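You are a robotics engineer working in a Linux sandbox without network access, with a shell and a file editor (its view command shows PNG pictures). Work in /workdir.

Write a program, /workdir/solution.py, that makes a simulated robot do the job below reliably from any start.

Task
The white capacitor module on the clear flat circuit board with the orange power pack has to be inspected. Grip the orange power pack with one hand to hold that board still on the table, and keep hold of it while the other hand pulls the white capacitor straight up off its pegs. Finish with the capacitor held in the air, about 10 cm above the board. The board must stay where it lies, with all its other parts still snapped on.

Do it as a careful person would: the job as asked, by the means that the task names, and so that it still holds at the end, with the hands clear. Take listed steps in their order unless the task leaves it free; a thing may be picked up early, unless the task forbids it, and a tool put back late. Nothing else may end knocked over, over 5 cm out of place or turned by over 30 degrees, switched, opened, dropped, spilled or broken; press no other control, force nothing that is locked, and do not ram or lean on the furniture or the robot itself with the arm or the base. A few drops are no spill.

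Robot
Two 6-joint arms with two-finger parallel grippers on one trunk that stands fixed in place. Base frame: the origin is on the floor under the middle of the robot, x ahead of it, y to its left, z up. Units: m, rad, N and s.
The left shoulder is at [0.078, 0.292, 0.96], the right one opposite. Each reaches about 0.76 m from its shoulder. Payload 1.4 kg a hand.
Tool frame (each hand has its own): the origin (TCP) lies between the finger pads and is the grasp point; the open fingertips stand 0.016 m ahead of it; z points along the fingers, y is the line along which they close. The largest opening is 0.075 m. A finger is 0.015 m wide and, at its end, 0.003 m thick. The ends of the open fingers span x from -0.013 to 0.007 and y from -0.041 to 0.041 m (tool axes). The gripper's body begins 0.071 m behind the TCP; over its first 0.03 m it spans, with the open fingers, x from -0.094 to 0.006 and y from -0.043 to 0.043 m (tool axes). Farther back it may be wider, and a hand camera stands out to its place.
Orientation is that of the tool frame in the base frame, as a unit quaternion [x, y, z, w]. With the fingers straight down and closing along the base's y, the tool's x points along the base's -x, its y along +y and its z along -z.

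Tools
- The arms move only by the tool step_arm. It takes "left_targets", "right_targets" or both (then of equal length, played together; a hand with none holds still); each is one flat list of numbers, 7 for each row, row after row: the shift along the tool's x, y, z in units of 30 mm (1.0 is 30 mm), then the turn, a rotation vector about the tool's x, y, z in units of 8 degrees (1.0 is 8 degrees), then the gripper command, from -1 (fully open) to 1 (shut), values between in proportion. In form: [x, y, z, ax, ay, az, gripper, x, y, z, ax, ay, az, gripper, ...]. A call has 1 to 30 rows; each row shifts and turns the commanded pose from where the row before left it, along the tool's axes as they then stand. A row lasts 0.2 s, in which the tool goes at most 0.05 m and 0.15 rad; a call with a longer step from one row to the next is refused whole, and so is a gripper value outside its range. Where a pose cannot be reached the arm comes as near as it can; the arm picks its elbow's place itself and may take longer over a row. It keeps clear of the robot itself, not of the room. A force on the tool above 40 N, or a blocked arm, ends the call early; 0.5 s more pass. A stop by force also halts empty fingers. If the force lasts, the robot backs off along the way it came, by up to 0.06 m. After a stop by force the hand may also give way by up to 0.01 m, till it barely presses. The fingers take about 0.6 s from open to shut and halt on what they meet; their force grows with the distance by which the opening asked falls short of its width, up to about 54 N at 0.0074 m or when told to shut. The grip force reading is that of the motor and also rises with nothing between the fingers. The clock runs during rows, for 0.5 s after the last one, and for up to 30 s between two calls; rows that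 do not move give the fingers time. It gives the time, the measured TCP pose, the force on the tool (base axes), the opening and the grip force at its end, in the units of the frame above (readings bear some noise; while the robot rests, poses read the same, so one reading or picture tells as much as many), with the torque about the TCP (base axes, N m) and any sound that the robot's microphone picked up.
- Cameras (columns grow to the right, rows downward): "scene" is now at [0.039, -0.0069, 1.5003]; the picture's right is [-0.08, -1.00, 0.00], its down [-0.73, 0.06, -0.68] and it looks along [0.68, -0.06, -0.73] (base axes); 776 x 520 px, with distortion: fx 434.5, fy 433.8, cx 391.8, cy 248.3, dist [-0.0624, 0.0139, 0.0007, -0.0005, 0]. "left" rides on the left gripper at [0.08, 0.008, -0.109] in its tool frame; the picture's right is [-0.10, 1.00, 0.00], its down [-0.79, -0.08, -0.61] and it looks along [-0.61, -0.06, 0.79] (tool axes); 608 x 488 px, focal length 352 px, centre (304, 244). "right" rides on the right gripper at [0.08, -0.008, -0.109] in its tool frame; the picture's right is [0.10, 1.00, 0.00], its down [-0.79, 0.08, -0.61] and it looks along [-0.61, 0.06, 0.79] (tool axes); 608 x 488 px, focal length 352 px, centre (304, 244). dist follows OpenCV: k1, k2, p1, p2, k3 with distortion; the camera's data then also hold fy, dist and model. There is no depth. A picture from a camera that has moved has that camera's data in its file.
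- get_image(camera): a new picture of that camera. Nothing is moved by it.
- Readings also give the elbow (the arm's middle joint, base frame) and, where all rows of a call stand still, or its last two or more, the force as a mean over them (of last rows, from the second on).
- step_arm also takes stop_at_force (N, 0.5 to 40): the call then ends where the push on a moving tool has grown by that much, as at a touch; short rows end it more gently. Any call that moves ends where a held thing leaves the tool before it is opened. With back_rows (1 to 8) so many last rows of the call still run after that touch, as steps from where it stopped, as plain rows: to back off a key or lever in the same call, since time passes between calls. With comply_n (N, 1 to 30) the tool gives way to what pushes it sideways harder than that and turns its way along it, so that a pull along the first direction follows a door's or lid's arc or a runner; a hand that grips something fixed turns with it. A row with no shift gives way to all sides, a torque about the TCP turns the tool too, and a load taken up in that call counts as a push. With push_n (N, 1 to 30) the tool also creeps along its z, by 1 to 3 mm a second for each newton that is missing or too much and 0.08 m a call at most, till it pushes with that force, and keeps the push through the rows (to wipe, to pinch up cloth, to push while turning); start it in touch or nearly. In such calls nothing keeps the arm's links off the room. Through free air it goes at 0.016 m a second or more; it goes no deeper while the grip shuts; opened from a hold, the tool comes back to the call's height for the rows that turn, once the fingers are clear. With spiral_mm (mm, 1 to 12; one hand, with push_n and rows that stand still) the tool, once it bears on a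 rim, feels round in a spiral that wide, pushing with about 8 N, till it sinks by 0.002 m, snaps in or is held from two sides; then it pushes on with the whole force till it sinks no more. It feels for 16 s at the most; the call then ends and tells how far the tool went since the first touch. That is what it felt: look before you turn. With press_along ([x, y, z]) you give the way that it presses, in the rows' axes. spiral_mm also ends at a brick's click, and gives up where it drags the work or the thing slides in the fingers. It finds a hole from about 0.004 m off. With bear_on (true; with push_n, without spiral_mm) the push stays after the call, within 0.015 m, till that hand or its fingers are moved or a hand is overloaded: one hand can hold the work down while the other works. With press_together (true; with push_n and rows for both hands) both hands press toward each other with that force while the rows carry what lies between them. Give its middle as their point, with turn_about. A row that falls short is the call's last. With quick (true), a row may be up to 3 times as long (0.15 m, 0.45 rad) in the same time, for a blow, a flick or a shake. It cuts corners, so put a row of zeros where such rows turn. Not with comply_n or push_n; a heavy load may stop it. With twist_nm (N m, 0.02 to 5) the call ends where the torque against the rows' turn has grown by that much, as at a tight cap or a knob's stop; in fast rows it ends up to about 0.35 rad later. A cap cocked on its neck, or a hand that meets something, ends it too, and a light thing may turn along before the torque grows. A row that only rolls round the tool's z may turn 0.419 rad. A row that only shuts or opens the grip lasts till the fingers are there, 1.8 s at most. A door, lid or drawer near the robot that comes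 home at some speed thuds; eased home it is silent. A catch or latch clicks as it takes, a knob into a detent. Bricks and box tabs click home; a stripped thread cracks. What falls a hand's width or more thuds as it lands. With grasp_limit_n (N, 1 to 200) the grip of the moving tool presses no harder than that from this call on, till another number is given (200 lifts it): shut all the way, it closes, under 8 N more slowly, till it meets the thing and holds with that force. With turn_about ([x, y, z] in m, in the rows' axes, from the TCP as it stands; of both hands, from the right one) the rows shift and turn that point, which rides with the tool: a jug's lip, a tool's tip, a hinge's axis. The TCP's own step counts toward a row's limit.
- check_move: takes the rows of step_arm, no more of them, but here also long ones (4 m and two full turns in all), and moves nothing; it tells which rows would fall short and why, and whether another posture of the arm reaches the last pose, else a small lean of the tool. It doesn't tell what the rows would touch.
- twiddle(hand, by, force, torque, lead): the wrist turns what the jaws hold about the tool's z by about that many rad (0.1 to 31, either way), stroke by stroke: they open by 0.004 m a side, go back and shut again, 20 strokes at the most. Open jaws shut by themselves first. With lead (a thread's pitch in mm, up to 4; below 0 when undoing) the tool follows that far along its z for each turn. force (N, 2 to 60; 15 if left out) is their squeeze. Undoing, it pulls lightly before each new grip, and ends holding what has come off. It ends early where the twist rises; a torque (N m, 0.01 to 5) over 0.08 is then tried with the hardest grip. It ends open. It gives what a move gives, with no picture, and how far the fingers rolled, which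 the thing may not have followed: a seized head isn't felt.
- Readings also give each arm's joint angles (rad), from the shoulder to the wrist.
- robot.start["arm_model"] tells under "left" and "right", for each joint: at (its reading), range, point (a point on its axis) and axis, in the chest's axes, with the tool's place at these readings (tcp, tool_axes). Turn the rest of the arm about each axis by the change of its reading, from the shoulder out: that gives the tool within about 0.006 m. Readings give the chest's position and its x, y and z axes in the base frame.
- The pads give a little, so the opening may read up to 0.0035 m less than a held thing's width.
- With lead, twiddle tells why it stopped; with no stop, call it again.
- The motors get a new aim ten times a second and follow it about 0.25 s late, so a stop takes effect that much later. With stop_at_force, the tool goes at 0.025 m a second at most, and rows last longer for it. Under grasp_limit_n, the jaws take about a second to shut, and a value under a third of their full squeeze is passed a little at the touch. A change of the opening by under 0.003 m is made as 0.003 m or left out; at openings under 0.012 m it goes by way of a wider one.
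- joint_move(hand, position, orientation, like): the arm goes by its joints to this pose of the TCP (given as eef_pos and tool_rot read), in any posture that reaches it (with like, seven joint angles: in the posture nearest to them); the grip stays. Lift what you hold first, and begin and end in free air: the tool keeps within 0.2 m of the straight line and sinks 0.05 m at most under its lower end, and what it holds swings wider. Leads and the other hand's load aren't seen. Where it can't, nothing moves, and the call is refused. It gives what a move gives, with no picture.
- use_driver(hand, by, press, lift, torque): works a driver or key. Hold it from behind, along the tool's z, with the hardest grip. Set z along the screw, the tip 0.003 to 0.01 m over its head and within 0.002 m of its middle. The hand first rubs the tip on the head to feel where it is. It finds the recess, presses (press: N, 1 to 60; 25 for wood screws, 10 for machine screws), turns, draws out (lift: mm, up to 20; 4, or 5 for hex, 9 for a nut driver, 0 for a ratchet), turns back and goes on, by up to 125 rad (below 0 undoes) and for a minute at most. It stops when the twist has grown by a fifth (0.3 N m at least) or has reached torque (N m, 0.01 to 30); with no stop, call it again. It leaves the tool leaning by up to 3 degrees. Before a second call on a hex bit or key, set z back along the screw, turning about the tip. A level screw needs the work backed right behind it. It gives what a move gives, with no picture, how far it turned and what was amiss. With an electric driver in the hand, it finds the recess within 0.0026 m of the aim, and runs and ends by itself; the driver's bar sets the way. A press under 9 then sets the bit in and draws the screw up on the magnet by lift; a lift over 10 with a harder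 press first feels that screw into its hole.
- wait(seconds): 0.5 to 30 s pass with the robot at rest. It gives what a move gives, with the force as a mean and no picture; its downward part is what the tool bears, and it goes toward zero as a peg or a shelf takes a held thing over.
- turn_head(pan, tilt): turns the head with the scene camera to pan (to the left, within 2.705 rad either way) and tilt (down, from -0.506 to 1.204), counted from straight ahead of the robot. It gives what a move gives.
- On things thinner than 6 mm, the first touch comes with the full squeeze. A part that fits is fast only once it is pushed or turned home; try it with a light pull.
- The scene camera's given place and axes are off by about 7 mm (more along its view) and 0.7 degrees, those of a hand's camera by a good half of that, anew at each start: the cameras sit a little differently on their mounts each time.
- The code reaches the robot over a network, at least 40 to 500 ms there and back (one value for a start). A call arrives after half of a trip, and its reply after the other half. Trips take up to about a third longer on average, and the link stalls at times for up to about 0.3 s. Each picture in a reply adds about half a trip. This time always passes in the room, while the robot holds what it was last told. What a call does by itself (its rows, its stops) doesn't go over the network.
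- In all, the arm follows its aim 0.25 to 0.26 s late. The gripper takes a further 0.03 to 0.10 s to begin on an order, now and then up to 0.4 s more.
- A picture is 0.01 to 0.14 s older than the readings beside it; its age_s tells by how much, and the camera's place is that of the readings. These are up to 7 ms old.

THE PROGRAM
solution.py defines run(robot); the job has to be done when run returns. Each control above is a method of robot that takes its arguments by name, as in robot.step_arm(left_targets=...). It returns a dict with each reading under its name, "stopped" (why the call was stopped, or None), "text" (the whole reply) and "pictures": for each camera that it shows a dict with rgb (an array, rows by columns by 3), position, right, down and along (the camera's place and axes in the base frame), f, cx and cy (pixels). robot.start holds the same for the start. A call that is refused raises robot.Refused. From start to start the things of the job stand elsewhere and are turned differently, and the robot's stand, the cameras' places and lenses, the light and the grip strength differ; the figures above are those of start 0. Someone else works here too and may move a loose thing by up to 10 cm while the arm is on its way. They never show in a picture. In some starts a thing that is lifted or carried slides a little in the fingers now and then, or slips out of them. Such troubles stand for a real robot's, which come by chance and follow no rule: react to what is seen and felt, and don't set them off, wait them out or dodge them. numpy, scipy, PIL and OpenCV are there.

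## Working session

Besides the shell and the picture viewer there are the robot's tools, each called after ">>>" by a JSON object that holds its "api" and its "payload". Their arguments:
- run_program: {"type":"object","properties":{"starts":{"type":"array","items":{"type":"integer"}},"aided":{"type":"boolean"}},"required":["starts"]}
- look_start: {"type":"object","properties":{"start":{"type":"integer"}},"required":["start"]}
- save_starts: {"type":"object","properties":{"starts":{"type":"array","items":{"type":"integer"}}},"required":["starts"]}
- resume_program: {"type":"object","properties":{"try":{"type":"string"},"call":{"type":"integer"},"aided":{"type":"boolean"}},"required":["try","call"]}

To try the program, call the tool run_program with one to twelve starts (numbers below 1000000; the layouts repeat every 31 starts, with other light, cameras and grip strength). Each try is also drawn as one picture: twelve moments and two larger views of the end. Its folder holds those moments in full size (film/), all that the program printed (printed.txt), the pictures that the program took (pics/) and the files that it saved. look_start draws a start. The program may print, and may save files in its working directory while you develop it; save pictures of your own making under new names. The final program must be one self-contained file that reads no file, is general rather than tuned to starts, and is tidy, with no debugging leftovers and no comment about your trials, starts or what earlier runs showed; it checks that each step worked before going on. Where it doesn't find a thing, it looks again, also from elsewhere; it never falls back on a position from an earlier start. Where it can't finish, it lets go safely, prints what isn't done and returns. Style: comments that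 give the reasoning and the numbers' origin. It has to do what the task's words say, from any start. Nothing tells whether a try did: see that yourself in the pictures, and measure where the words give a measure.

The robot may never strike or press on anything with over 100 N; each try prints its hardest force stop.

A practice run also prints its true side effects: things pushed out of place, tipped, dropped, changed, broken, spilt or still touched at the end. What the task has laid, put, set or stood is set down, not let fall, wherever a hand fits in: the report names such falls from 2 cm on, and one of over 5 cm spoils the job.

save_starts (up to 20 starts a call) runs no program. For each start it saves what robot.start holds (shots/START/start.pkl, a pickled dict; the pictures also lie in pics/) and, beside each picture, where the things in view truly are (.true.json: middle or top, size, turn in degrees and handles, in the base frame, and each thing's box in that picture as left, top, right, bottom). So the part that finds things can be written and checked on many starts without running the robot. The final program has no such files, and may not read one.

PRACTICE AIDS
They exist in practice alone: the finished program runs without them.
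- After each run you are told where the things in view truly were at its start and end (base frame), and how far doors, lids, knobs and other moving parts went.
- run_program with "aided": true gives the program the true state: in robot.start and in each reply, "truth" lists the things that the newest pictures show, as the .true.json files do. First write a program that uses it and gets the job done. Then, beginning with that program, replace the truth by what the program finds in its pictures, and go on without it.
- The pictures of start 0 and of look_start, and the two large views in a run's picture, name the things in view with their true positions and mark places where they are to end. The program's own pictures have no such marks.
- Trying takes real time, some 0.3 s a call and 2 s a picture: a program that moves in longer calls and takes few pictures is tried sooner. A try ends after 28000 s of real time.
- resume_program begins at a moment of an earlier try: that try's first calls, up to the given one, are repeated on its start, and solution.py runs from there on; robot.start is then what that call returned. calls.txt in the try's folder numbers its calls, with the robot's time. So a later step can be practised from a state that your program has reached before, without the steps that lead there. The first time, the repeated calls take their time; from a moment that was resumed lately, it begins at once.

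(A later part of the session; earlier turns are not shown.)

>>> {"api": "run_program", "payload": {"starts": [152,153,154,155,156,157,158,159,160,161,175,177]}}

```text
start 152: the program ran to its end; ended at 66 s after 68 calls; force stops 0; side effects: none; picture: runs/061_start152/film.png
truly, at the start (base frame, m): power pack middle [0.508, -0.066, 0.816], turned 20.0 degrees; capacitor module middle [0.506, 0.142, 0.81], turned 20.0 degrees; tapped resistor middle [0.509, 0.054, 0.81], turned 20.0 degrees; upper medium link middle [0.552, 0.099, 0.817], turned 20.0 degrees; short link middle [0.556, 0.13, 0.81], turned 20.0 degrees; short link middle [0.523, 0.014, 0.817], turned 20.0 degrees; short link middle [0.548, 0.068, 0.81], turned 20.0 degrees; jack plug middle [0.491, -0.05, 0.835], turned 20.0 degrees; circuit board middle [0.54, 0.05, 0.804], turned 20.0 degrees; lower medium link middle [0.528, 0.001, 0.81], turned 20.0 degrees; lead middle [0.488, -0.085, 0.843]; short link middle [0.524, -0.03, 0.81], turned 20.0 degrees; tapped resistor middle [0.588, 0.082, 0.81], turned 20.0 degrees; short link middle [0.602, 0.043, 0.817], turned 20.0 degrees; tapped resistor middle [0.59, -0.006, 0.81], turned 20.0 degrees; main switch middle [0.554, -0.079, 0.824], slid to 0.0 (shut 0.0, open 0.006)
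truly, at the end (base frame, m): power pack middle [0.509, -0.067, 0.816], turned 20.0 degrees; capacitor module middle [0.508, 0.142, 0.912], turned 20.0 degrees; lead middle [0.489, -0.086, 0.843]; jack plug middle [0.492, -0.05, 0.835], turned 20.0 degrees; main switch middle [0.555, -0.079, 0.824], slid to 0.0 (shut 0.0, open 0.006); short link middle [0.525, -0.031, 0.81], turned 20.0 degrees; slide switch module middle [0.558, -0.078, 0.817], turned 20.0 degrees; upper medium link middle [0.553, 0.099, 0.817], turned 20.0 degrees; lower medium link middle [0.529, 0.0, 0.81], turned 20.0 degrees; short link middle [0.524, 0.014, 0.817], turned 20.0 degrees; short link middle [0.556, 0.13, 0.81], turned 20.0 degrees; short link middle [0.549, 0.067, 0.81], turned 20.0 degrees; tapped resistor middle [0.51, 0.053, 0.81], turned 20.0 degrees; short link middle [0.596, -0.02, 0.817], turned 20.0 degrees; tapped resistor middle [0.589, 0.082, 0.81], turned 20.0 degrees; tapped resistor middle [0.591, -0.007, 0.81], turned 20.0 degrees
truly, parts that move: main switch slides from 0 (shut) to 6 (open) mm: 0 at the start, 0 to 0 on the way, 0 at the end
The capacitor is held 10 cm above the board.

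start 153: the program ran to its end; ended at 74 s after 80 calls; force stops 0; side effects: none; picture: runs/061_start153/film.png
truly, at the start (base frame, m): power pack middle [0.508, -0.066, 0.816], turned 20.0 degrees; capacitor module middle [0.506, 0.142, 0.81], turned 20.0 degrees; tapped resistor middle [0.509, 0.054, 0.81], turned 20.0 degrees; upper medium link middle [0.552, 0.099, 0.817], turned 20.0 degrees; short link middle [0.556, 0.13, 0.81], turned 20.0 degrees; short link middle [0.523, 0.014, 0.817], turned 20.0 degrees; short link middle [0.548, 0.068, 0.81], turned 20.0 degrees; jack plug middle [0.491, -0.05, 0.835], turned 20.0 degrees; circuit board middle [0.54, 0.05, 0.804], turned 20.0 degrees; lower medium link middle [0.528, 0.001, 0.81], turned 20.0 degrees; lead middle [0.488, -0.085, 0.843]; short link middle [0.524, -0.03, 0.81], turned 20.0 degrees; tapped resistor middle [0.588, 0.082, 0.81], turned 20.0 degrees; short link middle [0.602, 0.043, 0.817], turned 20.0 degrees; tapped resistor middle [0.59, -0.006, 0.81], turned 20.0 degrees; short link middle [0.595, -0.019, 0.817], turned 20.0 degrees
truly, at the end (base frame, m): power pack middle [0.51, -0.067, 0.816], turned 20.0 degrees; capacitor module middle [0.507, 0.14, 0.912], turned 20.0 degrees; lead middle [0.49, -0.086, 0.843]; jack plug middle [0.492, -0.051, 0.835], turned 20.0 degrees; main switch middle [0.556, -0.08, 0.824], slid to 0.0 (shut 0.0, open 0.006); short link middle [0.526, -0.031, 0.81], turned 20.0 degrees; slide switch module middle [0.559, -0.079, 0.817], turned 20.0 degrees; upper medium link middle [0.553, 0.098, 0.817], turned 20.0 degrees; short link middle [0.556, 0.129, 0.81], turned 20.0 degrees; lower medium link middle [0.53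, 0.0, 0.81], turned 20.0 degrees; short link middle [0.525, 0.013, 0.817], turned 20.0 degrees; short link middle [0.549, 0.067, 0.81], turned 20.0 degrees; tapped resistor middle [0.51, 0.052, 0.81], turned 20.0 degrees; tapped resistor middle [0.589, 0.082, 0.81], turned 20.0 degrees; short link middle [0.597, -0.02, 0.817], turned 20.0 degrees; circuit board middle [0.541, 0.049, 0.804], turned 20.0 degrees
truly, parts that move: main switch slides from 0 (shut) to 6 (open) mm: 0 at the start, 0 to 0 on the way, 0 at the end
The capacitor is held 10 cm above the board.

start 154: the program ran to its end; ended at 91 s after 73 calls; force stops 0; side effects: none; picture: runs/061_start154/film.png
truly, at the start (base frame, m): power pack middle [0.508, -0.116, 0.816], turned 20.0 degrees; capacitor module middle [0.506, 0.092, 0.81], turned 20.0 degrees; tapped resistor middle [0.509, 0.004, 0.81], turned 20.0 degrees; jack plug middle [0.491, -0.1, 0.835], turned 20.0 degrees; short link middle [0.523, -0.036, 0.817], turned 20.0 degrees; upper medium link middle [0.552, 0.049, 0.817], turned 20.0 degrees; lead middle [0.488, -0.135, 0.843]; short link middle [0.556, 0.08, 0.81], turned 20.0 degrees; short link middle [0.548, 0.018, 0.81], turned 20.0 degrees; circuit board middle [0.54, 0.0, 0.804], turned 20.0 degrees; lower medium link middle [0.528, -0.049, 0.81], turned 20.0 degrees; short link middle [0.524, -0.08, 0.81], turned 20.0 degrees; tapped resistor middle [0.588, 0.032, 0.81], turned 20.0 degrees; short link middle [0.602, -0.007, 0.817], turned 20.0 degrees; main switch middle [0.554, -0.129, 0.824], slid to 0.0 (shut 0.0, open 0.006); tapped resistor middle [0.59, -0.056, 0.81], turned 20.0 degrees
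truly, at the end (base frame, m): power pack middle [0.51, -0.118, 0.816], turned 20.0 degrees; capacitor module middle [0.507, 0.09, 0.912], turned 20.0 degrees; lead middle [0.489, -0.136, 0.843]; jack plug middle [0.492, -0.101, 0.835], turned 20.0 degrees; main switch middle [0.556, -0.13, 0.824], slid to 0.0 (shut 0.0, open 0.006); short link middle [0.526, -0.081, 0.81], turned 20.0 degrees; slide switch module middle [0.558, -0.129, 0.817], turned 20.0 degrees; upper medium link middle [0.553, 0.048, 0.817], turned 20.0 degrees; short link middle [0.556, 0.079, 0.81], turned 20.0 degrees; lower medium link middle [0.529, -0.05, 0.81], turned 20.0 degrees; short link middle [0.524, -0.037, 0.817], turned 20.0 degrees; short link middle [0.549, 0.017, 0.81], turned 20.0 degrees; tapped resistor middle [0.51, 0.002, 0.81], turned 20.0 degrees; tapped resistor middle [0.589, 0.032, 0.81], turned 20.0 degrees; short link middle [0.596, -0.07, 0.817], turned 20.0 degrees; circuit board middle [0.541, -0.001, 0.804], turned 20.0 degrees
truly, parts that move: main switch slides from 0 (shut) to 6 (open) mm: 0 at the start, 0 to 0 on the way, 0 at the end
The capacitor is held 10 cm above the board.

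start 155: the program ran to its end; ended at 84 s after 74 calls; force stops 0; side effects: none; picture: runs/061_start155/film.png
truly, at the start (base frame, m): power pack middle [0.508, -0.066, 0.816], turned 20.0 degrees; capacitor module middle [0.506, 0.142, 0.81], turned 20.0 degrees; short link middle [0.556, 0.13, 0.81], turned 20.0 degrees; tapped resistor middle [0.509, 0.054, 0.81], turned 20.0 degrees; upper medium link middle [0.552, 0.099, 0.817], turned 20.0 degrees; short link middle [0.548, 0.068, 0.81], turned 20.0 degrees; circuit board middle [0.54, 0.05, 0.804], turned 20.0 degrees; short link middle [0.523, 0.014, 0.817], turned 20.0 degrees; tapped resistor middle [0.588, 0.082, 0.81], turned 20.0 degrees; lower medium link middle [0.528, 0.001, 0.81], turned 20.0 degrees; jack plug middle [0.491, -0.05, 0.835], turned 20.0 degrees; short link middle [0.524, -0.03, 0.81], turned 20.0 degrees; short link middle [0.602, 0.043, 0.817], turned 20.0 degrees; lead middle [0.488, -0.085, 0.843]; tapped resistor middle [0.59, -0.006, 0.81], turned 20.0 degrees; short link middle [0.595, -0.019, 0.817], turned 20.0 degrees
truly, at the end (base frame, m): power pack middle [0.509, -0.066, 0.816], turned 20.0 degrees; capacitor module middle [0.507, 0.143, 0.911], turned 20.0 degrees; lead middle [0.489, -0.085, 0.843]; jack plug middle [0.492, -0.05, 0.835], turned 20.0 degrees; main switch middle [0.555, -0.079, 0.824], slid to 0.0 (shut 0.0, open 0.006); short link middle [0.525, -0.03, 0.81], turned 20.0 degrees; slide switch module middle [0.558, -0.078, 0.817], turned 20.0 degrees; upper medium link middle [0.553, 0.099, 0.817], turned 20.0 degrees; short link middle [0.556, 0.13, 0.81], turned 20.0 degrees; lower medium link middle [0.529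, 0.001, 0.81], turned 20.0 degrees; short link middle [0.524, 0.014, 0.817], turned 20.0 degrees; short link middle [0.549, 0.068, 0.81], turned 20.0 degrees; tapped resistor middle [0.51, 0.054, 0.81], turned 20.0 degrees; short link middle [0.596, -0.019, 0.817], turned 20.0 degrees; tapped resistor middle [0.589, 0.082, 0.81], turned 20.0 degrees; circuit board middle [0.541, 0.05, 0.804], turned 20.0 degrees
truly, parts that move: main switch slides from 0 (shut) to 6 (open) mm: 0 at the start, 0 to 0 on the way, 0 at the end
The capacitor is held 10 cm above the board.

start 156: the program ran to its end; ended at 61 s after 68 calls; force stops 0; side effects: none; picture: runs/061_start156/film.png
truly, at the start (base frame, m): power pack middle [0.508, -0.016, 0.816], turned 20.0 degrees; capacitor module middle [0.506, 0.192, 0.81], turned 20.0 degrees; jack plug middle [0.491, 0.0, 0.835], turned 20.0 degrees; tapped resistor middle [0.509, 0.104, 0.81], turned 20.0 degrees; lead middle [0.488, -0.035, 0.843]; short link middle [0.523, 0.064, 0.817], turned 20.0 degrees; lower medium link middle [0.528, 0.051, 0.81], turned 20.0 degrees; short link middle [0.524, 0.02, 0.81], turned 20.0 degrees; circuit board middle [0.54, 0.1, 0.804], turned 20.0 degrees; upper medium link middle [0.552, 0.149, 0.817], turned 20.0 degrees; short link middle [0.548, 0.118, 0.81], turned 20.0 degrees; short link middle [0.556, 0.18, 0.81], turned 20.0 degrees; main switch middle [0.554, -0.029, 0.824], slid to 0.0 (shut 0.0, open 0.006); tapped resistor middle [0.588, 0.132, 0.81], turned 20.0 degrees; slide switch module middle [0.557, -0.028, 0.817], turned 20.0 degrees; short link middle [0.602, 0.093, 0.817], turned 20.0 degrees
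truly, at the end (base frame, m): power pack middle [0.509, -0.016, 0.816], turned 20.0 degrees; capacitor module middle [0.508, 0.193, 0.912], turned 20.0 degrees; lead middle [0.488, -0.035, 0.843]; jack plug middle [0.491, 0.0, 0.835], turned 20.0 degrees; main switch middle [0.555, -0.029, 0.824], slid to 0.0 (shut 0.0, open 0.006); short link middle [0.525, 0.02, 0.81], turned 20.0 degrees; slide switch module middle [0.557, -0.028, 0.817], turned 20.0 degrees; upper medium link middle [0.552, 0.149, 0.817], turned 20.0 degrees; short link middle [0.555, 0.18, 0.81], turned 20.0 degrees; lower medium link middle [0.528, 0.051, 0.81], turned 20.0 degrees; short link middle [0.524, 0.064, 0.817], turned 20.0 degrees; short link middle [0.549, 0.118, 0.81], turned 20.0 degrees; tapped resistor middle [0.509, 0.104, 0.81], turned 20.0 degrees; tapped resistor middle [0.588, 0.133, 0.81], turned 20.0 degrees; short link middle [0.596, 0.031, 0.817], turned 20.0 degrees; circuit board middle [0.54, 0.1, 0.804], turned 20.0 degrees
truly, parts that move: main switch slides from 0 (shut) to 6 (open) mm: 0 at the start, 0 to 0 on the way, 0 at the end
The capacitor is held 10 cm above the board.

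start 157: the program ran to its end; ended at 63 s after 74 calls; force stops 0; side effects: none; picture: runs/061_start157/film.png
truly, at the start (base frame, m): power pack middle [0.508, -0.066, 0.816], turned 20.0 degrees; capacitor module middle [0.506, 0.142, 0.81], turned 20.0 degrees; tapped resistor middle [0.509, 0.054, 0.81], turned 20.0 degrees; upper medium link middle [0.552, 0.099, 0.817], turned 20.0 degrees; short link middle [0.556, 0.13, 0.81], turned 20.0 degrees; short link middle [0.523, 0.014, 0.817], turned 20.0 degrees; short link middle [0.548, 0.068, 0.81], turned 20.0 degrees; jack plug middle [0.491, -0.05, 0.835], turned 20.0 degrees; circuit board middle [0.54, 0.05, 0.804], turned 20.0 degrees; lower medium link middle [0.528, 0.001, 0.81], turned 20.0 degrees; lead middle [0.488, -0.085, 0.843]; short link middle [0.524, -0.03, 0.81], turned 20.0 degrees; tapped resistor middle [0.588, 0.082, 0.81], turned 20.0 degrees; short link middle [0.602, 0.043, 0.817], turned 20.0 degrees; tapped resistor middle [0.59, -0.006, 0.81], turned 20.0 degrees; main switch middle [0.554, -0.079, 0.824], slid to 0.0 (shut 0.0, open 0.006)
truly, at the end (base frame, m): power pack middle [0.509, -0.067, 0.816], turned 20.0 degrees; capacitor module middle [0.506, 0.142, 0.904], turned 20.0 degrees; lead middle [0.489, -0.086, 0.843]; jack plug middle [0.492, -0.05, 0.835], turned 20.0 degrees; short link middle [0.525, -0.031, 0.81], turned 20.0 degrees; main switch middle [0.555, -0.079, 0.824], slid to 0.0 (shut 0.0, open 0.006); upper medium link middle [0.552, 0.099, 0.817], turned 20.0 degrees; short link middle [0.556, 0.13, 0.81], turned 20.0 degrees; slide switch module middle [0.558, -0.078, 0.817], turned 20.0 degrees; lower medium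 link middle [0.529, 0.001, 0.81], turned 20.0 degrees; short link middle [0.524, 0.014, 0.817], turned 20.0 degrees; short link middle [0.549, 0.068, 0.81], turned 20.0 degrees; tapped resistor middle [0.509, 0.053, 0.81], turned 20.0 degrees; tapped resistor middle [0.588, 0.082, 0.81], turned 20.0 degrees; circuit board middle [0.541, 0.05, 0.804], turned 20.0 degrees; short link middle [0.596, -0.02, 0.817], turned 20.0 degrees
truly, parts that move: main switch slides from 0 (shut) to 6 (open) mm: 0 at the start, 0 to 0 on the way, 0 at the end
The capacitor is held 10 cm above the board.

start 158: the program ran to its end; ended at 69 s after 71 calls; force stops 0; side effects: none; picture: runs/061_start158/film.png
truly, at the start (base frame, m): power pack middle [0.508, -0.066, 0.816], turned 20.0 degrees; capacitor module middle [0.506, 0.142, 0.81], turned 20.0 degrees; tapped resistor middle [0.509, 0.054, 0.81], turned 20.0 degrees; upper medium link middle [0.552, 0.099, 0.817], turned 20.0 degrees; short link middle [0.523, 0.014, 0.817], turned 20.0 degrees; jack plug middle [0.491, -0.05, 0.835], turned 20.0 degrees; short link middle [0.556, 0.13, 0.81], turned 20.0 degrees; short link middle [0.548, 0.068, 0.81], turned 20.0 degrees; circuit board middle [0.54, 0.05, 0.804], turned 20.0 degrees; lower medium link middle [0.528, 0.001, 0.81], turned 20.0 degrees; lead middle [0.488, -0.085, 0.843]; short link middle [0.524, -0.03, 0.81], turned 20.0 degrees; tapped resistor middle [0.588, 0.082, 0.81], turned 20.0 degrees; short link middle [0.602, 0.043, 0.817], turned 20.0 degrees; tapped resistor middle [0.59, -0.006, 0.81], turned 20.0 degrees; main switch middle [0.554, -0.079, 0.824], slid to 0.0 (shut 0.0, open 0.006)
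truly, at the end (base frame, m): power pack middle [0.509, -0.066, 0.816], turned 20.0 degrees; capacitor module middle [0.508, 0.139, 0.914], turned 20.0 degrees; lead middle [0.489, -0.085, 0.843]; jack plug middle [0.492, -0.05, 0.835], turned 20.0 degrees; main switch middle [0.555, -0.079, 0.824], slid to 0.0 (shut 0.0, open 0.006); short link middle [0.525, -0.03, 0.81], turned 20.0 degrees; slide switch module middle [0.558, -0.078, 0.817], turned 20.0 degrees; upper medium link middle [0.553, 0.099, 0.817], turned 20.0 degrees; short link middle [0.556, 0.13, 0.81], turned 20.0 degrees; lower medium link middle [0.529, 0.001, 0.81], turned 20.0 degrees; short link middle [0.524, 0.014, 0.817], turned 20.0 degrees; short link middle [0.549, 0.068, 0.81], turned 20.0 degrees; tapped resistor middle [0.51, 0.053, 0.81], turned 20.0 degrees; tapped resistor middle [0.589, 0.082, 0.81], turned 20.0 degrees; short link middle [0.596, -0.019, 0.817], turned 20.0 degrees; circuit board middle [0.541, 0.05, 0.804], turned 20.0 degrees
truly, parts that move: main switch slides from 0 (shut) to 6 (open) mm: 0 at the start, 0 to 0 on the way, 0 at the end
The capacitor is held 10 cm above the board.

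start 159: the program ran to its end; ended at 63 s after 70 calls; force stops 0; side effects: none; picture: runs/061_start159/film.png
truly, at the start (base frame, m): power pack middle [0.508, -0.116, 0.816], turned 20.0 degrees; capacitor module middle [0.506, 0.092, 0.81], turned 20.0 degrees; lead middle [0.488, -0.135, 0.843]; jack plug middle [0.491, -0.1, 0.835], turned 20.0 degrees; tapped resistor middle [0.509, 0.004, 0.81], turned 20.0 degrees; upper medium link middle [0.552, 0.049, 0.817], turned 20.0 degrees; short link middle [0.556, 0.08, 0.81], turned 20.0 degrees; short link middle [0.524, -0.08, 0.81], turned 20.0 degrees; short link middle [0.523, -0.036, 0.817], turned 20.0 degrees; short link middle [0.548, 0.018, 0.81], turned 20.0 degrees; main switch middle [0.554, -0.129, 0.824], slid to 0.0 (shut 0.0, open 0.006); circuit board middle [0.54, 0.0, 0.804], turned 20.0 degrees; lower medium link middle [0.528, -0.049, 0.81], turned 20.0 degrees; slide switch module middle [0.557, -0.128, 0.817], turned 20.0 degrees; tapped resistor middle [0.588, 0.032, 0.81], turned 20.0 degrees; short link middle [0.602, -0.007, 0.817], turned 20.0 degrees
truly, at the end (base frame, m): power pack middle [0.509, -0.116, 0.816], turned 20.0 degrees; capacitor module middle [0.506, 0.093, 0.911], turned 20.0 degrees; lead middle [0.488, -0.135, 0.843]; jack plug middle [0.491, -0.1, 0.835], turned 20.0 degrees; short link middle [0.525, -0.08, 0.81], turned 20.0 degrees; main switch middle [0.554, -0.129, 0.824], slid to 0.0 (shut 0.0, open 0.006); slide switch module middle [0.557, -0.128, 0.817], turned 20.0 degrees; upper medium link middle [0.552, 0.049, 0.817], turned 20.0 degrees; lower medium link middle [0.528, -0.049, 0.81], turned 20.0 degrees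; short link middle [0.556, 0.08, 0.81], turned 20.0 degrees; short link middle [0.523, -0.036, 0.817], turned 20.0 degrees; short link middle [0.548, 0.018, 0.81], turned 20.0 degrees; tapped resistor middle [0.509, 0.004, 0.81], turned 20.0 degrees; short link middle [0.595, -0.069, 0.817], turned 20.0 degrees; tapped resistor middle [0.588, 0.032, 0.81], turned 20.0 degrees; circuit board middle [0.54, 0.0, 0.804], turned 20.0 degrees
truly, parts that move: main switch slides from 0 (shut) to 6 (open) mm: 0 at the start, 0 to 0 on the way, 0 at the end
The capacitor is held 10 cm above the board.

start 160: the program ran to its end; ended at 61 s after 68 calls; force stops 0; side effects: none; picture: runs/061_start160/film.png
truly, at the start (base frame, m): power pack middle [0.508, -0.016, 0.816], turned 20.0 degrees; capacitor module middle [0.506, 0.192, 0.81], turned 20.0 degrees; lead middle [0.488, -0.035, 0.843]; jack plug middle [0.491, 0.0, 0.835], turned 20.0 degrees; tapped resistor middle [0.509, 0.104, 0.81], turned 20.0 degrees; short link middle [0.523, 0.064, 0.817], turned 20.0 degrees; upper medium link middle [0.552, 0.149, 0.817], turned 20.0 degrees; short link middle [0.548, 0.118, 0.81], turned 20.0 degrees; circuit board middle [0.54, 0.1, 0.804], turned 20.0 degrees; lower medium link middle [0.528, 0.051, 0.81], turned 20.0 degrees; short link middle [0.556, 0.18, 0.81], turned 20.0 degrees; short link middle [0.524, 0.02, 0.81], turned 20.0 degrees; main switch middle [0.554, -0.029, 0.824], slid to 0.0 (shut 0.0, open 0.006); slide switch module middle [0.557, -0.028, 0.817], turned 20.0 degrees; tapped resistor middle [0.588, 0.132, 0.81], turned 20.0 degrees; short link middle [0.602, 0.093, 0.817], turned 20.0 degrees
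truly, at the end (base frame, m): power pack middle [0.51, -0.018, 0.816], turned 20.0 degrees; capacitor module middle [0.508, 0.19, 0.91], turned 21.0 degrees; lead middle [0.49, -0.037, 0.843]; jack plug middle [0.492, -0.002, 0.835], turned 20.0 degrees; short link middle [0.526, 0.018, 0.81], turned 20.0 degrees; main switch middle [0.556, -0.031, 0.824], slid to 0.0 (shut 0.0, open 0.006); slide switch module middle [0.559, -0.029, 0.817], turned 20.0 degrees; upper medium link middle [0.553, 0.148, 0.817], turned 20.0 degrees; short link middle [0.556, 0.179, 0.81], turned 20.0 degrees; lower medium link middle [0.529, 0.049, 0.81], turned 20.0 degrees; short link middle [0.525, 0.062, 0.817], turned 20.0 degrees; short link middle [0.549, 0.116, 0.81], turned 20.0 degrees; tapped resistor middle [0.51, 0.102, 0.81], turned 20.0 degrees; tapped resistor middle [0.589, 0.131, 0.81], turned 20.0 degrees; circuit board middle [0.541, 0.098, 0.804], turned 20.0 degrees; short link middle [0.597, 0.029, 0.817], turned 20.0 degrees
truly, parts that move: main switch slides from 0 (shut) to 6 (open) mm: 0 at the start, 0 to 0 on the way, 0 at the end
The capacitor is held 10 cm above the board.

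start 161: the program ran to its end; ended at 64 s after 68 calls; force stops 0; side effects: none; picture: runs/061_start161/film.png
truly, at the start (base frame, m): power pack middle [0.508, -0.066, 0.816], turned 20.0 degrees; capacitor module middle [0.506, 0.142, 0.81], turned 20.0 degrees; tapped resistor middle [0.509, 0.054, 0.81], turned 20.0 degrees; jack plug middle [0.491, -0.05, 0.835], turned 20.0 degrees; short link middle [0.523, 0.014, 0.817], turned 20.0 degrees; upper medium link middle [0.552, 0.099, 0.817], turned 20.0 degrees; short link middle [0.548, 0.068, 0.81], turned 20.0 degrees; short link middle [0.556, 0.13, 0.81], turned 20.0 degrees; circuit board middle [0.54, 0.05, 0.804], turned 20.0 degrees; lower medium link middle [0.528, 0.001, 0.81], turned 20.0 degrees; lead middle [0.488, -0.085, 0.843]; short link middle [0.524, -0.03, 0.81], turned 20.0 degrees; tapped resistor middle [0.588, 0.082, 0.81], turned 20.0 degrees; short link middle [0.602, 0.043, 0.817], turned 20.0 degrees; tapped resistor middle [0.59, -0.006, 0.81], turned 20.0 degrees; main switch middle [0.554, -0.079, 0.824], slid to 0.0 (shut 0.0, open 0.006)
truly, at the end (base frame, m): power pack middle [0.51, -0.066, 0.816], turned 20.0 degrees; capacitor module middle [0.508, 0.142, 0.91], turned 20.0 degrees; lead middle [0.489, -0.085, 0.843]; jack plug middle [0.492, -0.049, 0.835], turned 20.0 degrees; main switch middle [0.555, -0.079, 0.824], slid to 0.0 (shut 0.0, open 0.006); short link middle [0.526, -0.03, 0.81], turned 20.0 degrees; slide switch module middle [0.558, -0.078, 0.817], turned 20.0 degrees; upper medium link middle [0.553, 0.099, 0.817], turned 20.0 degrees; short link middle [0.557, 0.131, 0.81], turned 20.0 degrees; lower medium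 link middle [0.529, 0.001, 0.81], turned 20.0 degrees; short link middle [0.524, 0.015, 0.817], turned 20.0 degrees; short link middle [0.549, 0.068, 0.81], turned 20.0 degrees; tapped resistor middle [0.51, 0.054, 0.81], turned 20.0 degrees; short link middle [0.596, -0.019, 0.817], turned 20.0 degrees; tapped resistor middle [0.589, 0.083, 0.81], turned 20.0 degrees; circuit board middle [0.541, 0.05, 0.804], turned 20.0 degrees
truly, parts that move: main switch slides from 0 (shut) to 6 (open) mm: 0 at the start, 0 to 0 on the way, 0 at the end
The capacitor is held 10 cm above the board.

start 175: the program ran to its end; ended at 90 s after 89 calls; force stops 0; side effects: none; picture: runs/061_start175/film.png
truly, at the start (base frame, m): power pack middle [0.558, -0.016, 0.816], turned 20.0 degrees; capacitor module middle [0.556, 0.192, 0.81], turned 20.0 degrees; tapped resistor middle [0.559, 0.104, 0.81], turned 20.0 degrees; upper medium link middle [0.602, 0.149, 0.817], turned 20.0 degrees; short link middle [0.606, 0.18, 0.81], turned 20.0 degrees; short link middle [0.573, 0.064, 0.817], turned 20.0 degrees; short link middle [0.598, 0.118, 0.81], turned 20.0 degrees; circuit board middle [0.59, 0.1, 0.804], turned 20.0 degrees; jack plug middle [0.541, 0.0, 0.835], turned 20.0 degrees; lower medium link middle [0.578, 0.051, 0.81], turned 20.0 degrees; lead middle [0.538, -0.035, 0.843]; short link middle [0.574, 0.02, 0.81], turned 20.0 degrees; tapped resistor middle [0.638, 0.132, 0.81], turned 20.0 degrees; short link middle [0.652, 0.093, 0.817], turned 20.0 degrees; tapped resistor middle [0.64, 0.044, 0.81], turned 20.0 degrees; main switch middle [0.604, -0.029, 0.824], slid to 0.0 (shut 0.0, open 0.006)
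truly, at the end (base frame, m): power pack middle [0.561, -0.017, 0.816], turned 20.0 degrees; capacitor module middle [0.558, 0.193, 0.912], turned 20.0 degrees; lead middle [0.54, -0.036, 0.843]; jack plug middle [0.543, -0.001, 0.835], turned 20.0 degrees; short link middle [0.577, 0.019, 0.81], turned 20.0 degrees; main switch middle [0.606, -0.03, 0.824], slid to 0.0 (shut 0.0, open 0.006); upper medium link middle [0.604, 0.148, 0.817], turned 20.0 degrees; slide switch module middle [0.609, -0.029, 0.817], turned 20.0 degrees; short link middle [0.607, 0.179, 0.81], turned 20.0 degrees; short link middle [0.575, 0.063, 0.817], turned 20.0 degrees; lower medium link middle [0.58, 0.05, 0.81], turned 20.0 degrees; short link middle [0.6, 0.117, 0.81], turned 20.0 degrees; tapped resistor middle [0.561, 0.103, 0.81], turned 20.0 degrees; tapped resistor middle [0.64, 0.132, 0.81], turned 20.0 degrees; circuit board middle [0.592, 0.099, 0.804], turned 20.0 degrees; short link middle [0.647, 0.03, 0.817], turned 20.0 degrees
truly, parts that move: main switch slides from 0 (shut) to 6 (open) mm: 0 at the start, 0 to 0 on the way, 0 at the end
The capacitor is held 10 cm above the board.

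start 177: the program ran to its end; ended at 73 s after 72 calls; force stops 0; side effects: none; picture: runs/061_start177/film.png
truly, at the start (base frame, m): power pack middle [0.558, -0.066, 0.816], turned 20.0 degrees; capacitor module middle [0.556, 0.142, 0.81], turned 20.0 degrees; lead middle [0.538, -0.085, 0.843]; jack plug middle [0.541, -0.05, 0.835], turned 20.0 degrees; tapped resistor middle [0.559, 0.054, 0.81], turned 20.0 degrees; short link middle [0.574, -0.03, 0.81], turned 20.0 degrees; short link middle [0.606, 0.13, 0.81], turned 20.0 degrees; upper medium link middle [0.602, 0.099, 0.817], turned 20.0 degrees; main switch middle [0.604, -0.079, 0.824], slid to 0.0 (shut 0.0, open 0.006); short link middle [0.573, 0.014, 0.817], turned 20.0 degrees; lower medium link middle [0.578, 0.001, 0.81], turned 20.0 degrees; slide switch module middle [0.607, -0.078, 0.817], turned 20.0 degrees; short link middle [0.598, 0.068, 0.81], turned 20.0 degrees; circuit board middle [0.59, 0.05, 0.804], turned 20.0 degrees; tapped resistor middle [0.638, 0.082, 0.81], turned 20.0 degrees; short link middle [0.645, -0.019, 0.817], turned 20.0 degrees
truly, at the end (base frame, m): power pack middle [0.561, -0.068, 0.816], turned 20.0 degrees; capacitor module middle [0.559, 0.139, 0.912], turned 20.0 degrees; lead middle [0.54, -0.086, 0.843]; jack plug middle [0.543, -0.051, 0.835], turned 20.0 degrees; main switch middle [0.606, -0.08, 0.824], slid to 0.0 (shut 0.0, open 0.006); short link middle [0.577, -0.031, 0.81], turned 20.0 degrees; slide switch module middle [0.609, -0.079, 0.817], turned 20.0 degrees; upper medium link middle [0.603, 0.098, 0.817], turned 20.0 degrees; short link middle [0.607, 0.129, 0.81], turned 20.0 degrees; lower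 medium link middle [0.58, 0.0, 0.81], turned 20.0 degrees; short link middle [0.575, 0.013, 0.817], turned 20.0 degrees; short link middle [0.6, 0.067, 0.81], turned 20.0 degrees; tapped resistor middle [0.561, 0.052, 0.81], turned 20.0 degrees; tapped resistor middle [0.639, 0.082, 0.81], turned 20.0 degrees; short link middle [0.647, -0.02, 0.817], turned 20.0 degrees; circuit board middle [0.592, 0.049, 0.804], turned 20.0 degrees
truly, parts that move: main switch slides from 0 (shut) to 6 (open) mm: 0 at the start, 0 to 0 on the way, 0 at the end
The capacitor is held 10 cm above the board.
```

```bash
cd /workdir && ls && ls dev && wc -l dev/sol.py && cat dev/sol.py | head -330
```

```text
dev
m.png
m2.png
ov1.png
ov2.png
pics
runs
shots
solution.py
start0
tools_overview.py
trace.txt
base.py
closing.py
closing2.py
ctl0.py
e1.py
e10.py
e11.py
e12.py
e13.py
e14.py
e15.py
e16.py
e2.py
e3.py
e4.py
e5.py
e6.py
e7.py
e8.py
e9.py
exp1.py
hook.py
lag.py
lg.py
m6.py
mkres.py
mont.py
mount.py
ori.py
packstat.py
pk.py
poses.pkl
reach.py
s1.py
sol.py
sol_v1.py
sol_v2.py
sol_v3.py
sol_v4.py
summ.py
t1.py
t10.py
t11.py
t12.py
t13.py
t14.py
t2.py
t3.py
t4.py
t5.py
t6.py
t7.py
t8.py
t9.py
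v146.png
vis0.py
1036 dev/sol.py
"""Hold a circuit board by its power pack and pull the capacitor module off it.

The board is found by matching a drawing of it to the pictures: first in the head camera, then in
each hand's own camera. The arms' readings are some millimetres and degrees off, so each hand
steers by its own view of the board and uses its readings only for the short steps between looks.

Places on the board are (u, v, w) in metres: u and v along its rows of pegs from its middle, with
the capacitor towards +v and the power pack towards -u and -v, and w up from the table.
"""
import re

import cv2
import numpy as np
from scipy.optimize import least_squares, minimize
from scipy.spatial.transform import Rotation


class GiveUp(Exception):
    """The job cannot be finished; the message says why."""


def turn(vector):
    """Rotation matrix of a rotation vector."""
    return cv2.Rodrigues(np.asarray(vector, float))[0]


def turn_vector(matrix):
    return Rotation.from_matrix(matrix).as_rotvec()


def yawed(angle):
    return turn([0, 0, angle])


def tool_axes(lean, roll):
    """Tool axes in the board's frame: fingers down and closing along v.

    The wrist leans towards -u by `lean` degrees, and the +v finger is the lower by `roll` degrees.
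    """
    return turn([-np.radians(roll), 0, 0]) @ turn([0, np.pi - np.radians(lean), 0])


# ---------------------------------------------------------------------------------------------
# What the board looks like. Sizes and colours are measured off pictures of the kit.

PITCH = 0.028                       # from peg to peg
SURFACE = 0.005                     # the board's top above the table
THICK = 0.0065                      # of a part; parts lie on the board (layer 1) or on others (2)
FOOT = {1: SURFACE, 2: 0.012}
PURPLE, ORANGE, GOLD = (95, 40, 88), (200, 120, 55), (215, 170, 100)
WHITE, STEEL, GREY = (205, 203, 195), (185, 185, 185), (135, 135, 142)
SAGE, SLATE, BLACK = (125, 135, 130), (50, 56, 56), (30, 28, 28)

# Colour, layer, first and last stud (in pitches), lower layer first so that the upper covers it.
CAPACITOR = (WHITE, 1, (-1, 3.5), (1, 3.5))
OTHER_PARTS = [
    (SLATE, 1, (-1, -0.5), (-1, 1.5)), (SLATE, 1, (2, -0.5), (2, 1.5)),
    (SLATE, 1, (1, -3.5), (1, -1.5)), (SLATE, 1, (2, -3.5), (2, -1.5)),
    (ORANGE, 1, (0, -4.5), (2, -4.5)),
    (PURPLE, 1, (1, 2.5), (2, 2.5)), (PURPLE, 1, (0, 0.5), (1, 0.5)),
    (PURPLE, 1, (-2, -1.5), (0, -1.5)), (PURPLE, 1, (-2, -2.5), (-1, -2.5)),
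    (PURPLE, 2, (1, 0.5), (1, 2.5)), (PURPLE, 2, (-1, -1.5), (-1, -0.5)),
    (PURPLE, 2, (2, -1.5), (2, -0.5)), (PURPLE, 2, (1, -3.5), (1, -2.5)),
    (PURPLE, 2, (2, -4.5), (2, -3.5)), (SAGE, 2, (-2, -4.5), (0, -4.5)),
]


def raised(outline, w):
    return np.c_[outline, np.full(len(outline), w)]


def box(u0, u1, v0, v1):
    return np.array([[u0, v0], [u1, v0], [u1, v1], [u0, v1]])


def disc(middle, radius, corners=12):
    angles = np.arange(corners) * 2 * np.pi / corners
    return middle + radius * np.c_[np.cos(angles), np.sin(angles)]


def axes_along(a, b):
    d = np.subtract(b, a) / np.linalg.norm(np.subtract(b, a))
    return np.array([d, [-d[1], d[0]]])


def bar(a, b, half, cut):
    """Outline of a strip that reaches `half` beyond the line from a to b, with cut corners."""
    flat = half - cut
    end = np.array([[flat, -half], [half, -flat], [half, flat], [flat, half]]) @ axes_along(a, b)
    return np.vstack([b + end, a - end])


class Drawing:
    """Coloured faces in painting order, and the marks (studs, stripes) that are matched."""

    def __init__(self, parts):
        self.faces, self.marks = [], []
        top = SURFACE + THICK
        # The power pack: an L-shaped plate under the other parts, a tapered housing, a black plug.
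        self.face(bar((-0.083, -0.126), (-0.056, -0.126), 0.0098, 0.004), top, ORANGE)
        self.face(bar((-0.056, -0.126), (-0.056, -0.098), 0.0098, 0.004), top, ORANGE)
        self.stud(np.array([-3, -4.5]) * PITCH, top)
        self.stud(np.array([-2, -3.5]) * PITCH, top)
        for part in parts:
            self.part(*part)
        self.solid(box(-0.092, -0.064, -0.1165, -0.0615), top,
                   box(-0.0895, -0.0675, -0.110, -0.065), 0.026, ORANGE, ORANGE)
        plug = np.array([-0.080, -0.077])
        self.solid(disc(plug, 0.0038), 0.027, disc(plug, 0.003), 0.054, BLACK, BLACK)
        self.marks = np.array(self.marks)
        self.corners = np.vstack([corners for corners, _ in self.faces])
        self.breaks = np.cumsum([len(corners) for corners, _ in self.faces])[:-1]

    def face(self, outline, w, colour):
        self.faces.append((raised(outline, w), colour))

    def solid(self, foot, foot_w, top, top_w, side_colour, top_colour):
        low, high = raised(foot, foot_w), raised(top, top_w)
        for i in range(len(low)):
            self.faces.append((np.array([low[i - 1], low[i], high[i], high[i - 1]]), side_colour))
        self.faces.append((high, top_colour))

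    def stud(self, middle, w):
        self.face(disc(middle, 0.0046), w + 0.0003, STEEL)
        self.solid(disc(middle, 0.002, 6), w, disc(middle, 0.002, 6), w + 0.003, STEEL, STEEL)
        self.marks.append([*middle, w])

    def part(self, colour, layer, first, last):
        a, b = np.array(first) * PITCH, np.array(last) * PITCH
        axes, w = axes_along(a, b), FOOT[layer] + THICK
        if colour == PURPLE:        # a link: a stud on every peg and three gold stripes between
            outline = bar(a, b, 0.0067, 0.0035)
            self.solid(outline, FOOT[layer], outline, w, PURPLE, PURPLE)
            studs = np.linspace(a, b, round(np.linalg.norm(b - a) / PITCH) + 1)
            for middle in (studs[1:] + studs[:-1]) / 2:
                self.marks.append([*middle, w])
                for x in (-0.0028, 0, 0.0028):
                    self.face(middle + box(x - 0.0006, x + 0.0006, -0.0042, 0.0042) @ axes, w, GOLD)
        else:                       # a module: a pale rim, a line across near each end stud
            outline = bar(a, b, 0.011, 0.006)
            self.solid(outline, FOOT[layer], outline, w, GREY, WHITE)
            self.face(bar(a, b, 0.0098, 0.0053), w, colour)
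            studs = [a, b]
            for x in (-0.0202, 0.0202):
                self.face((a + b) / 2 + box(x - 0.0004, x + 0.0004, -0.0075, 0.0075) @ axes, w,
                          BLACK if colour in (WHITE, ORANGE) else WHITE)
        for middle in studs:
            self.stud(middle, w)

    def room(self, point):
        """How far a place on the board is from the nearest part; below 0 on one."""
        return min(-cv2.pointPolygonTest(np.float32(corners[:, :2]), tuple(point[:2]), True)
                   for corners, _ in self.faces)

    def render(self, R, t, camera):
        """The picture that the camera would take; R, t take the board's frame to the camera's."""
        height, width = camera["rgb"].shape[:2]
        image = np.full((2 * height, 2 * width, 3), GREY, np.uint8)     # double size: smooth edges
        pixels = np.clip(project(self.corners, R, t, camera) * 2 + 0.5, -8000, 8000)
        polygons = np.split(np.round(pixels * 16).astype(np.int32), self.breaks)
        for polygon, (_, colour) in zip(polygons, self.faces):
            if cv2.contourArea(polygon, True) < 0:                      # it faces the camera
                cv2.fillPoly(image, [polygon], colour, shift=4)
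        return cv2.resize(image, (width, height), interpolation=cv2.INTER_AREA)


WHOLE_BOARD = Drawing([CAPACITOR] + OTHER_PARTS)
BARE_BOARD = Drawing(OTHER_PARTS)


# ---------------------------------------------------------------------------------------------
# Finding the board in a picture

def project(points, R, t, camera):
    seen = points @ R.T + t
    return seen[:, :2] / np.maximum(seen[:, 2:], 1e-3) * camera["f"] + [camera["cx"], camera["cy"]]


def undistorted(camera):
    if "dist" not in camera:
        return camera
    f, cx, cy = camera["f"], camera["cx"], camera["cy"]
    lens = np.array([[f, 0, cx], [0, camera["fy"], cy], [0, 0, 1]])
    ideal = np.array([[f, 0, cx], [0, f, cy], [0, 0, 1]])
    rgb = cv2.undistort(camera["rgb"], lens, np.array(camera["dist"]), None, ideal)
    return dict(camera, rgb=rgb)


def features(rgb):
    """Two colour ratios and the brightness, as logarithms, which light and cast only shift."""
    log = np.log(cv2.GaussianBlur(rgb.astype(np.float32), (0, 0), 0.8) + 12)
    return np.dstack([log[..., 0] - log[..., 1], log[..., 2] - log[..., 1], 0.35 * log.mean(2)])


def peak_offset(before, peak, after):
    """Where a parabola through three samples has its top."""
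    return (before - after) / (2 * (before - 2 * peak + after) - 1e-9)


def match_marks(drawing, seen, R, t, camera, reach):
    """Seek each mark within `reach` pixels of where it is drawn.

    Returns rows of (u, v, w, column, row, likeness), and how many marks lie in the picture.
    """
    drawn = features(drawing.render(R, t, camera))
    height, width = seen.shape[:2]
    radius = 0.009 if reach < 8 else 0.016      # studs are all alike: a wide search needs context
    found, in_view = [], 0
    for mark, pixel in zip(drawing.marks, project(drawing.marks, R, t, camera)):
        depth = (R @ mark + t)[2]
        r = int(np.clip(camera["f"] * radius / max(depth, 1e-3), 6, 36))
        x, y = np.round(pixel).astype(int)
        if depth < 0.03 or not (r <= x < width - r and r <= y < height - r):
            continue
        in_view += 1
        x0, y0 = max(x - r - reach, 0), max(y - r - reach, 0)
        likeness = cv2.matchTemplate(seen[y0:y + r + reach + 1, x0:x + r + reach + 1],
                                     drawn[y - r:y + r + 1, x - r:x + r + 1], cv2.TM_CCOEFF_NORMED)
        _, best, _, (i, j) = cv2.minMaxLoc(likeness)
        if best > 0.5 and 0 < i < likeness.shape[1] - 1 and 0 < j < likeness.shape[0] - 1:
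            shift = [x0 + i + r - x + peak_offset(*likeness[j, i - 1:i + 2]),
                     y0 + j + r - y + peak_offset(*likeness[j - 1:j + 2, i])]
            found.append([*mark, *(pixel + shift), best])
    return np.array(found).reshape(-1, 6), in_view


def fit_board(drawing, camera, R, t, tilt_doubt):
    """Improve a guess of the board's pose in the camera's frame.

    `tilt_doubt` (rad) tells how far the guessed tilt may be off. Returns how many marks agree with
    the pose, their share of those in view, and the pose.
    """
    seen, guess = features(camera["rgb"]), R
    doubt = np.array([tilt_doubt, tilt_doubt, 0.1])
    pose = np.r_[0, 0, 0, t]
    # A first guess may be about half a pitch off; farther than that the next stud would match.
    first = int(np.clip(camera["f"] * 0.6 * PITCH / np.linalg.norm(t), 6, 30))
    for reach in (first, first // 2 + 1, min(first, 6), 3, 3):
        found, in_view = match_marks(drawing, seen, R, t, camera, reach)
        if len(found) < 5:
            return 0, 0.0, R, t

        def misfit(x, scale):
            off = project(found[:, :3], guess @ turn(x[:3]), x[3:], camera) - found[:, 3:5]
            return np.r_[(off * found[:, 5:] ** 2).ravel(), x[:3] / doubt * scale]

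        for scale in (max(reach / 3, 0.6), max(reach / 12, 0.4)):   # wrong matches fade out
            pose = least_squares(misfit, pose, args=(scale,), loss="cauchy", f_scale=scale,
                                 x_scale=[1, 1, 1, 0.2, 0.2, 0.2]).x
        R, t = guess @ turn(pose[:3]), pose[3:]
    off = np.linalg.norm(project(found[:, :3], R, t, camera) - found[:, 3:5], axis=1)
    depths = (found[:, :3] @ R.T + t)[:, 2]
    # The drawing is good to 0.6 mm, and a match to about a pixel.
    agreeing = int((off < np.maximum(1.2, 0.0006 * camera["f"] / depths)).sum())
    if R[:, 2] @ guess[:, 2] < np.cos(0.2):     # twice the tilt that the readings can be off by
        return 0, 0.0, R, t
    return agreeing, agreeing / in_view, R, t


CELL = 0.004                        # grid of the plan view: a link is 3 cells wide


def contrast(plan, valid):
    """A plan view's detail of the parts' size, without the table's shade and glare."""
    weight = np.dstack([valid.astype(np.float32)] * 3)

    def smooth(cells):
        return (cv2.GaussianBlur(plan * weight, (0, 0), cells)
                / (cv2.GaussianBlur(weight, (0, 0), cells) + 1e-3))

    return (smooth(0.9) - smooth(6)) * weight * np.float32([1, 1, 0.5])     # colour counts most


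def plan_templates(size=80):
    """The board from straight above, every 6 degrees round; 80 cells cover all of its parts."""
    far = 10.0
    camera = {"rgb": np.zeros((2 * size, 2 * size)), "f": 2 * far / CELL,
              "cx": size - 0.5, "cy": size - 0.5}
    templates = []
    for yaw in np.radians(np.arange(0, 360, 6)):
        image = WHOLE_BOARD.render(np.diag([1, -1, -1]) @ yawed(yaw), [0, 0, far], camera)
        plan = cv2.resize(features(image), (size, size), interpolation=cv2.INTER_AREA)
        plan = contrast(plan, np.ones((size, size)))
        templates.append((yaw, plan / np.linalg.norm(plan)))
    return templates


TEMPLATES = plan_templates()


def likely_places(camera, axes, position, table_heights, count=3):
    """The likeliest (origin, yaw) of the board in all that the arms can reach of the table."""
    seen = features(camera["rgb"])
    height, width = seen.shape[:2]
    xs, ys = 0.1 + np.arange(500) * CELL / 2, 0.7 - np.arange(700) * CELL / 2
    places = []
    for z in table_heights:
        grid = raised(np.stack(np.meshgrid(xs, ys), -1).reshape(-1, 2), z + FOOT[2])
        pixels = project(grid, axes.T, -axes.T @ position, camera)
        pixels = pixels.reshape(len(ys), len(xs), 2).astype(np.float32)
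        valid = ((pixels > 0) & (pixels < [width - 1, height - 1])).all(2)
        plan = cv2.remap(seen, pixels, None, cv2.INTER_LINEAR, borderMode=cv2.BORDER_REPLICATE)
        plan = cv2.resize(plan, None, fx=0.5, fy=0.5, interpolation=cv2.INTER_AREA)
        plan = contrast(plan, valid[::2, ::2])
        # Even out the contrast, or the black and white arms would outweigh the board.
        plan /= np.sqrt(cv2.GaussianBlur((plan ** 2).sum(2), (0, 0), 8) + 0.03 ** 2)[..., None]
        scores = np.array([cv2.matchTemplate(plan, t, cv2.TM_CCORR) for _, t in TEMPLATES])
        half = len(TEMPLATES[0][1]) // 2
        for _ in range(count):
            k, row, column = np.unravel_index(scores.argmax(), scores.shape)
            origin = np.array([xs[2 * (column + half)], ys[2 * (row + half)], z])
            places.append((scores[k, row, column], origin, TEMPLATES[k][0]))
            scores[:, max(row - 4, 0):row + 5, max(column - 4, 0):column + 5] = 0
    return [place[1:] for place in sorted(places, key=lambda place: -place[0])[:count]]


def locate_board(drawing, camera, axes, position, table_heights, tilt_doubt, guess=None):
    """The board's pose (R, t) in the frame of a camera with these axes and this place, or None.

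    A guess (origin, yaw) is tried first; unless most marks bear it out, the table is searched.
    """
    def fit(origin, yaw):
        count, share, R, t = fit_board(drawing, camera, axes.T @ yawed(yaw),
                                       axes.T @ (origin - position), tilt_doubt)
        strayed = np.linalg.norm(position + axes @ t - origin) > 0.07
        return (0, 0.0, R, t) if strayed else (count, share, R, t)

    fits = [fit(*guess)] if guess else []
    if not fits or fits[0][1] < 0.55:
        fits += [fit(*place) for place in likely_places(camera, axes, position, table_heights)]
```

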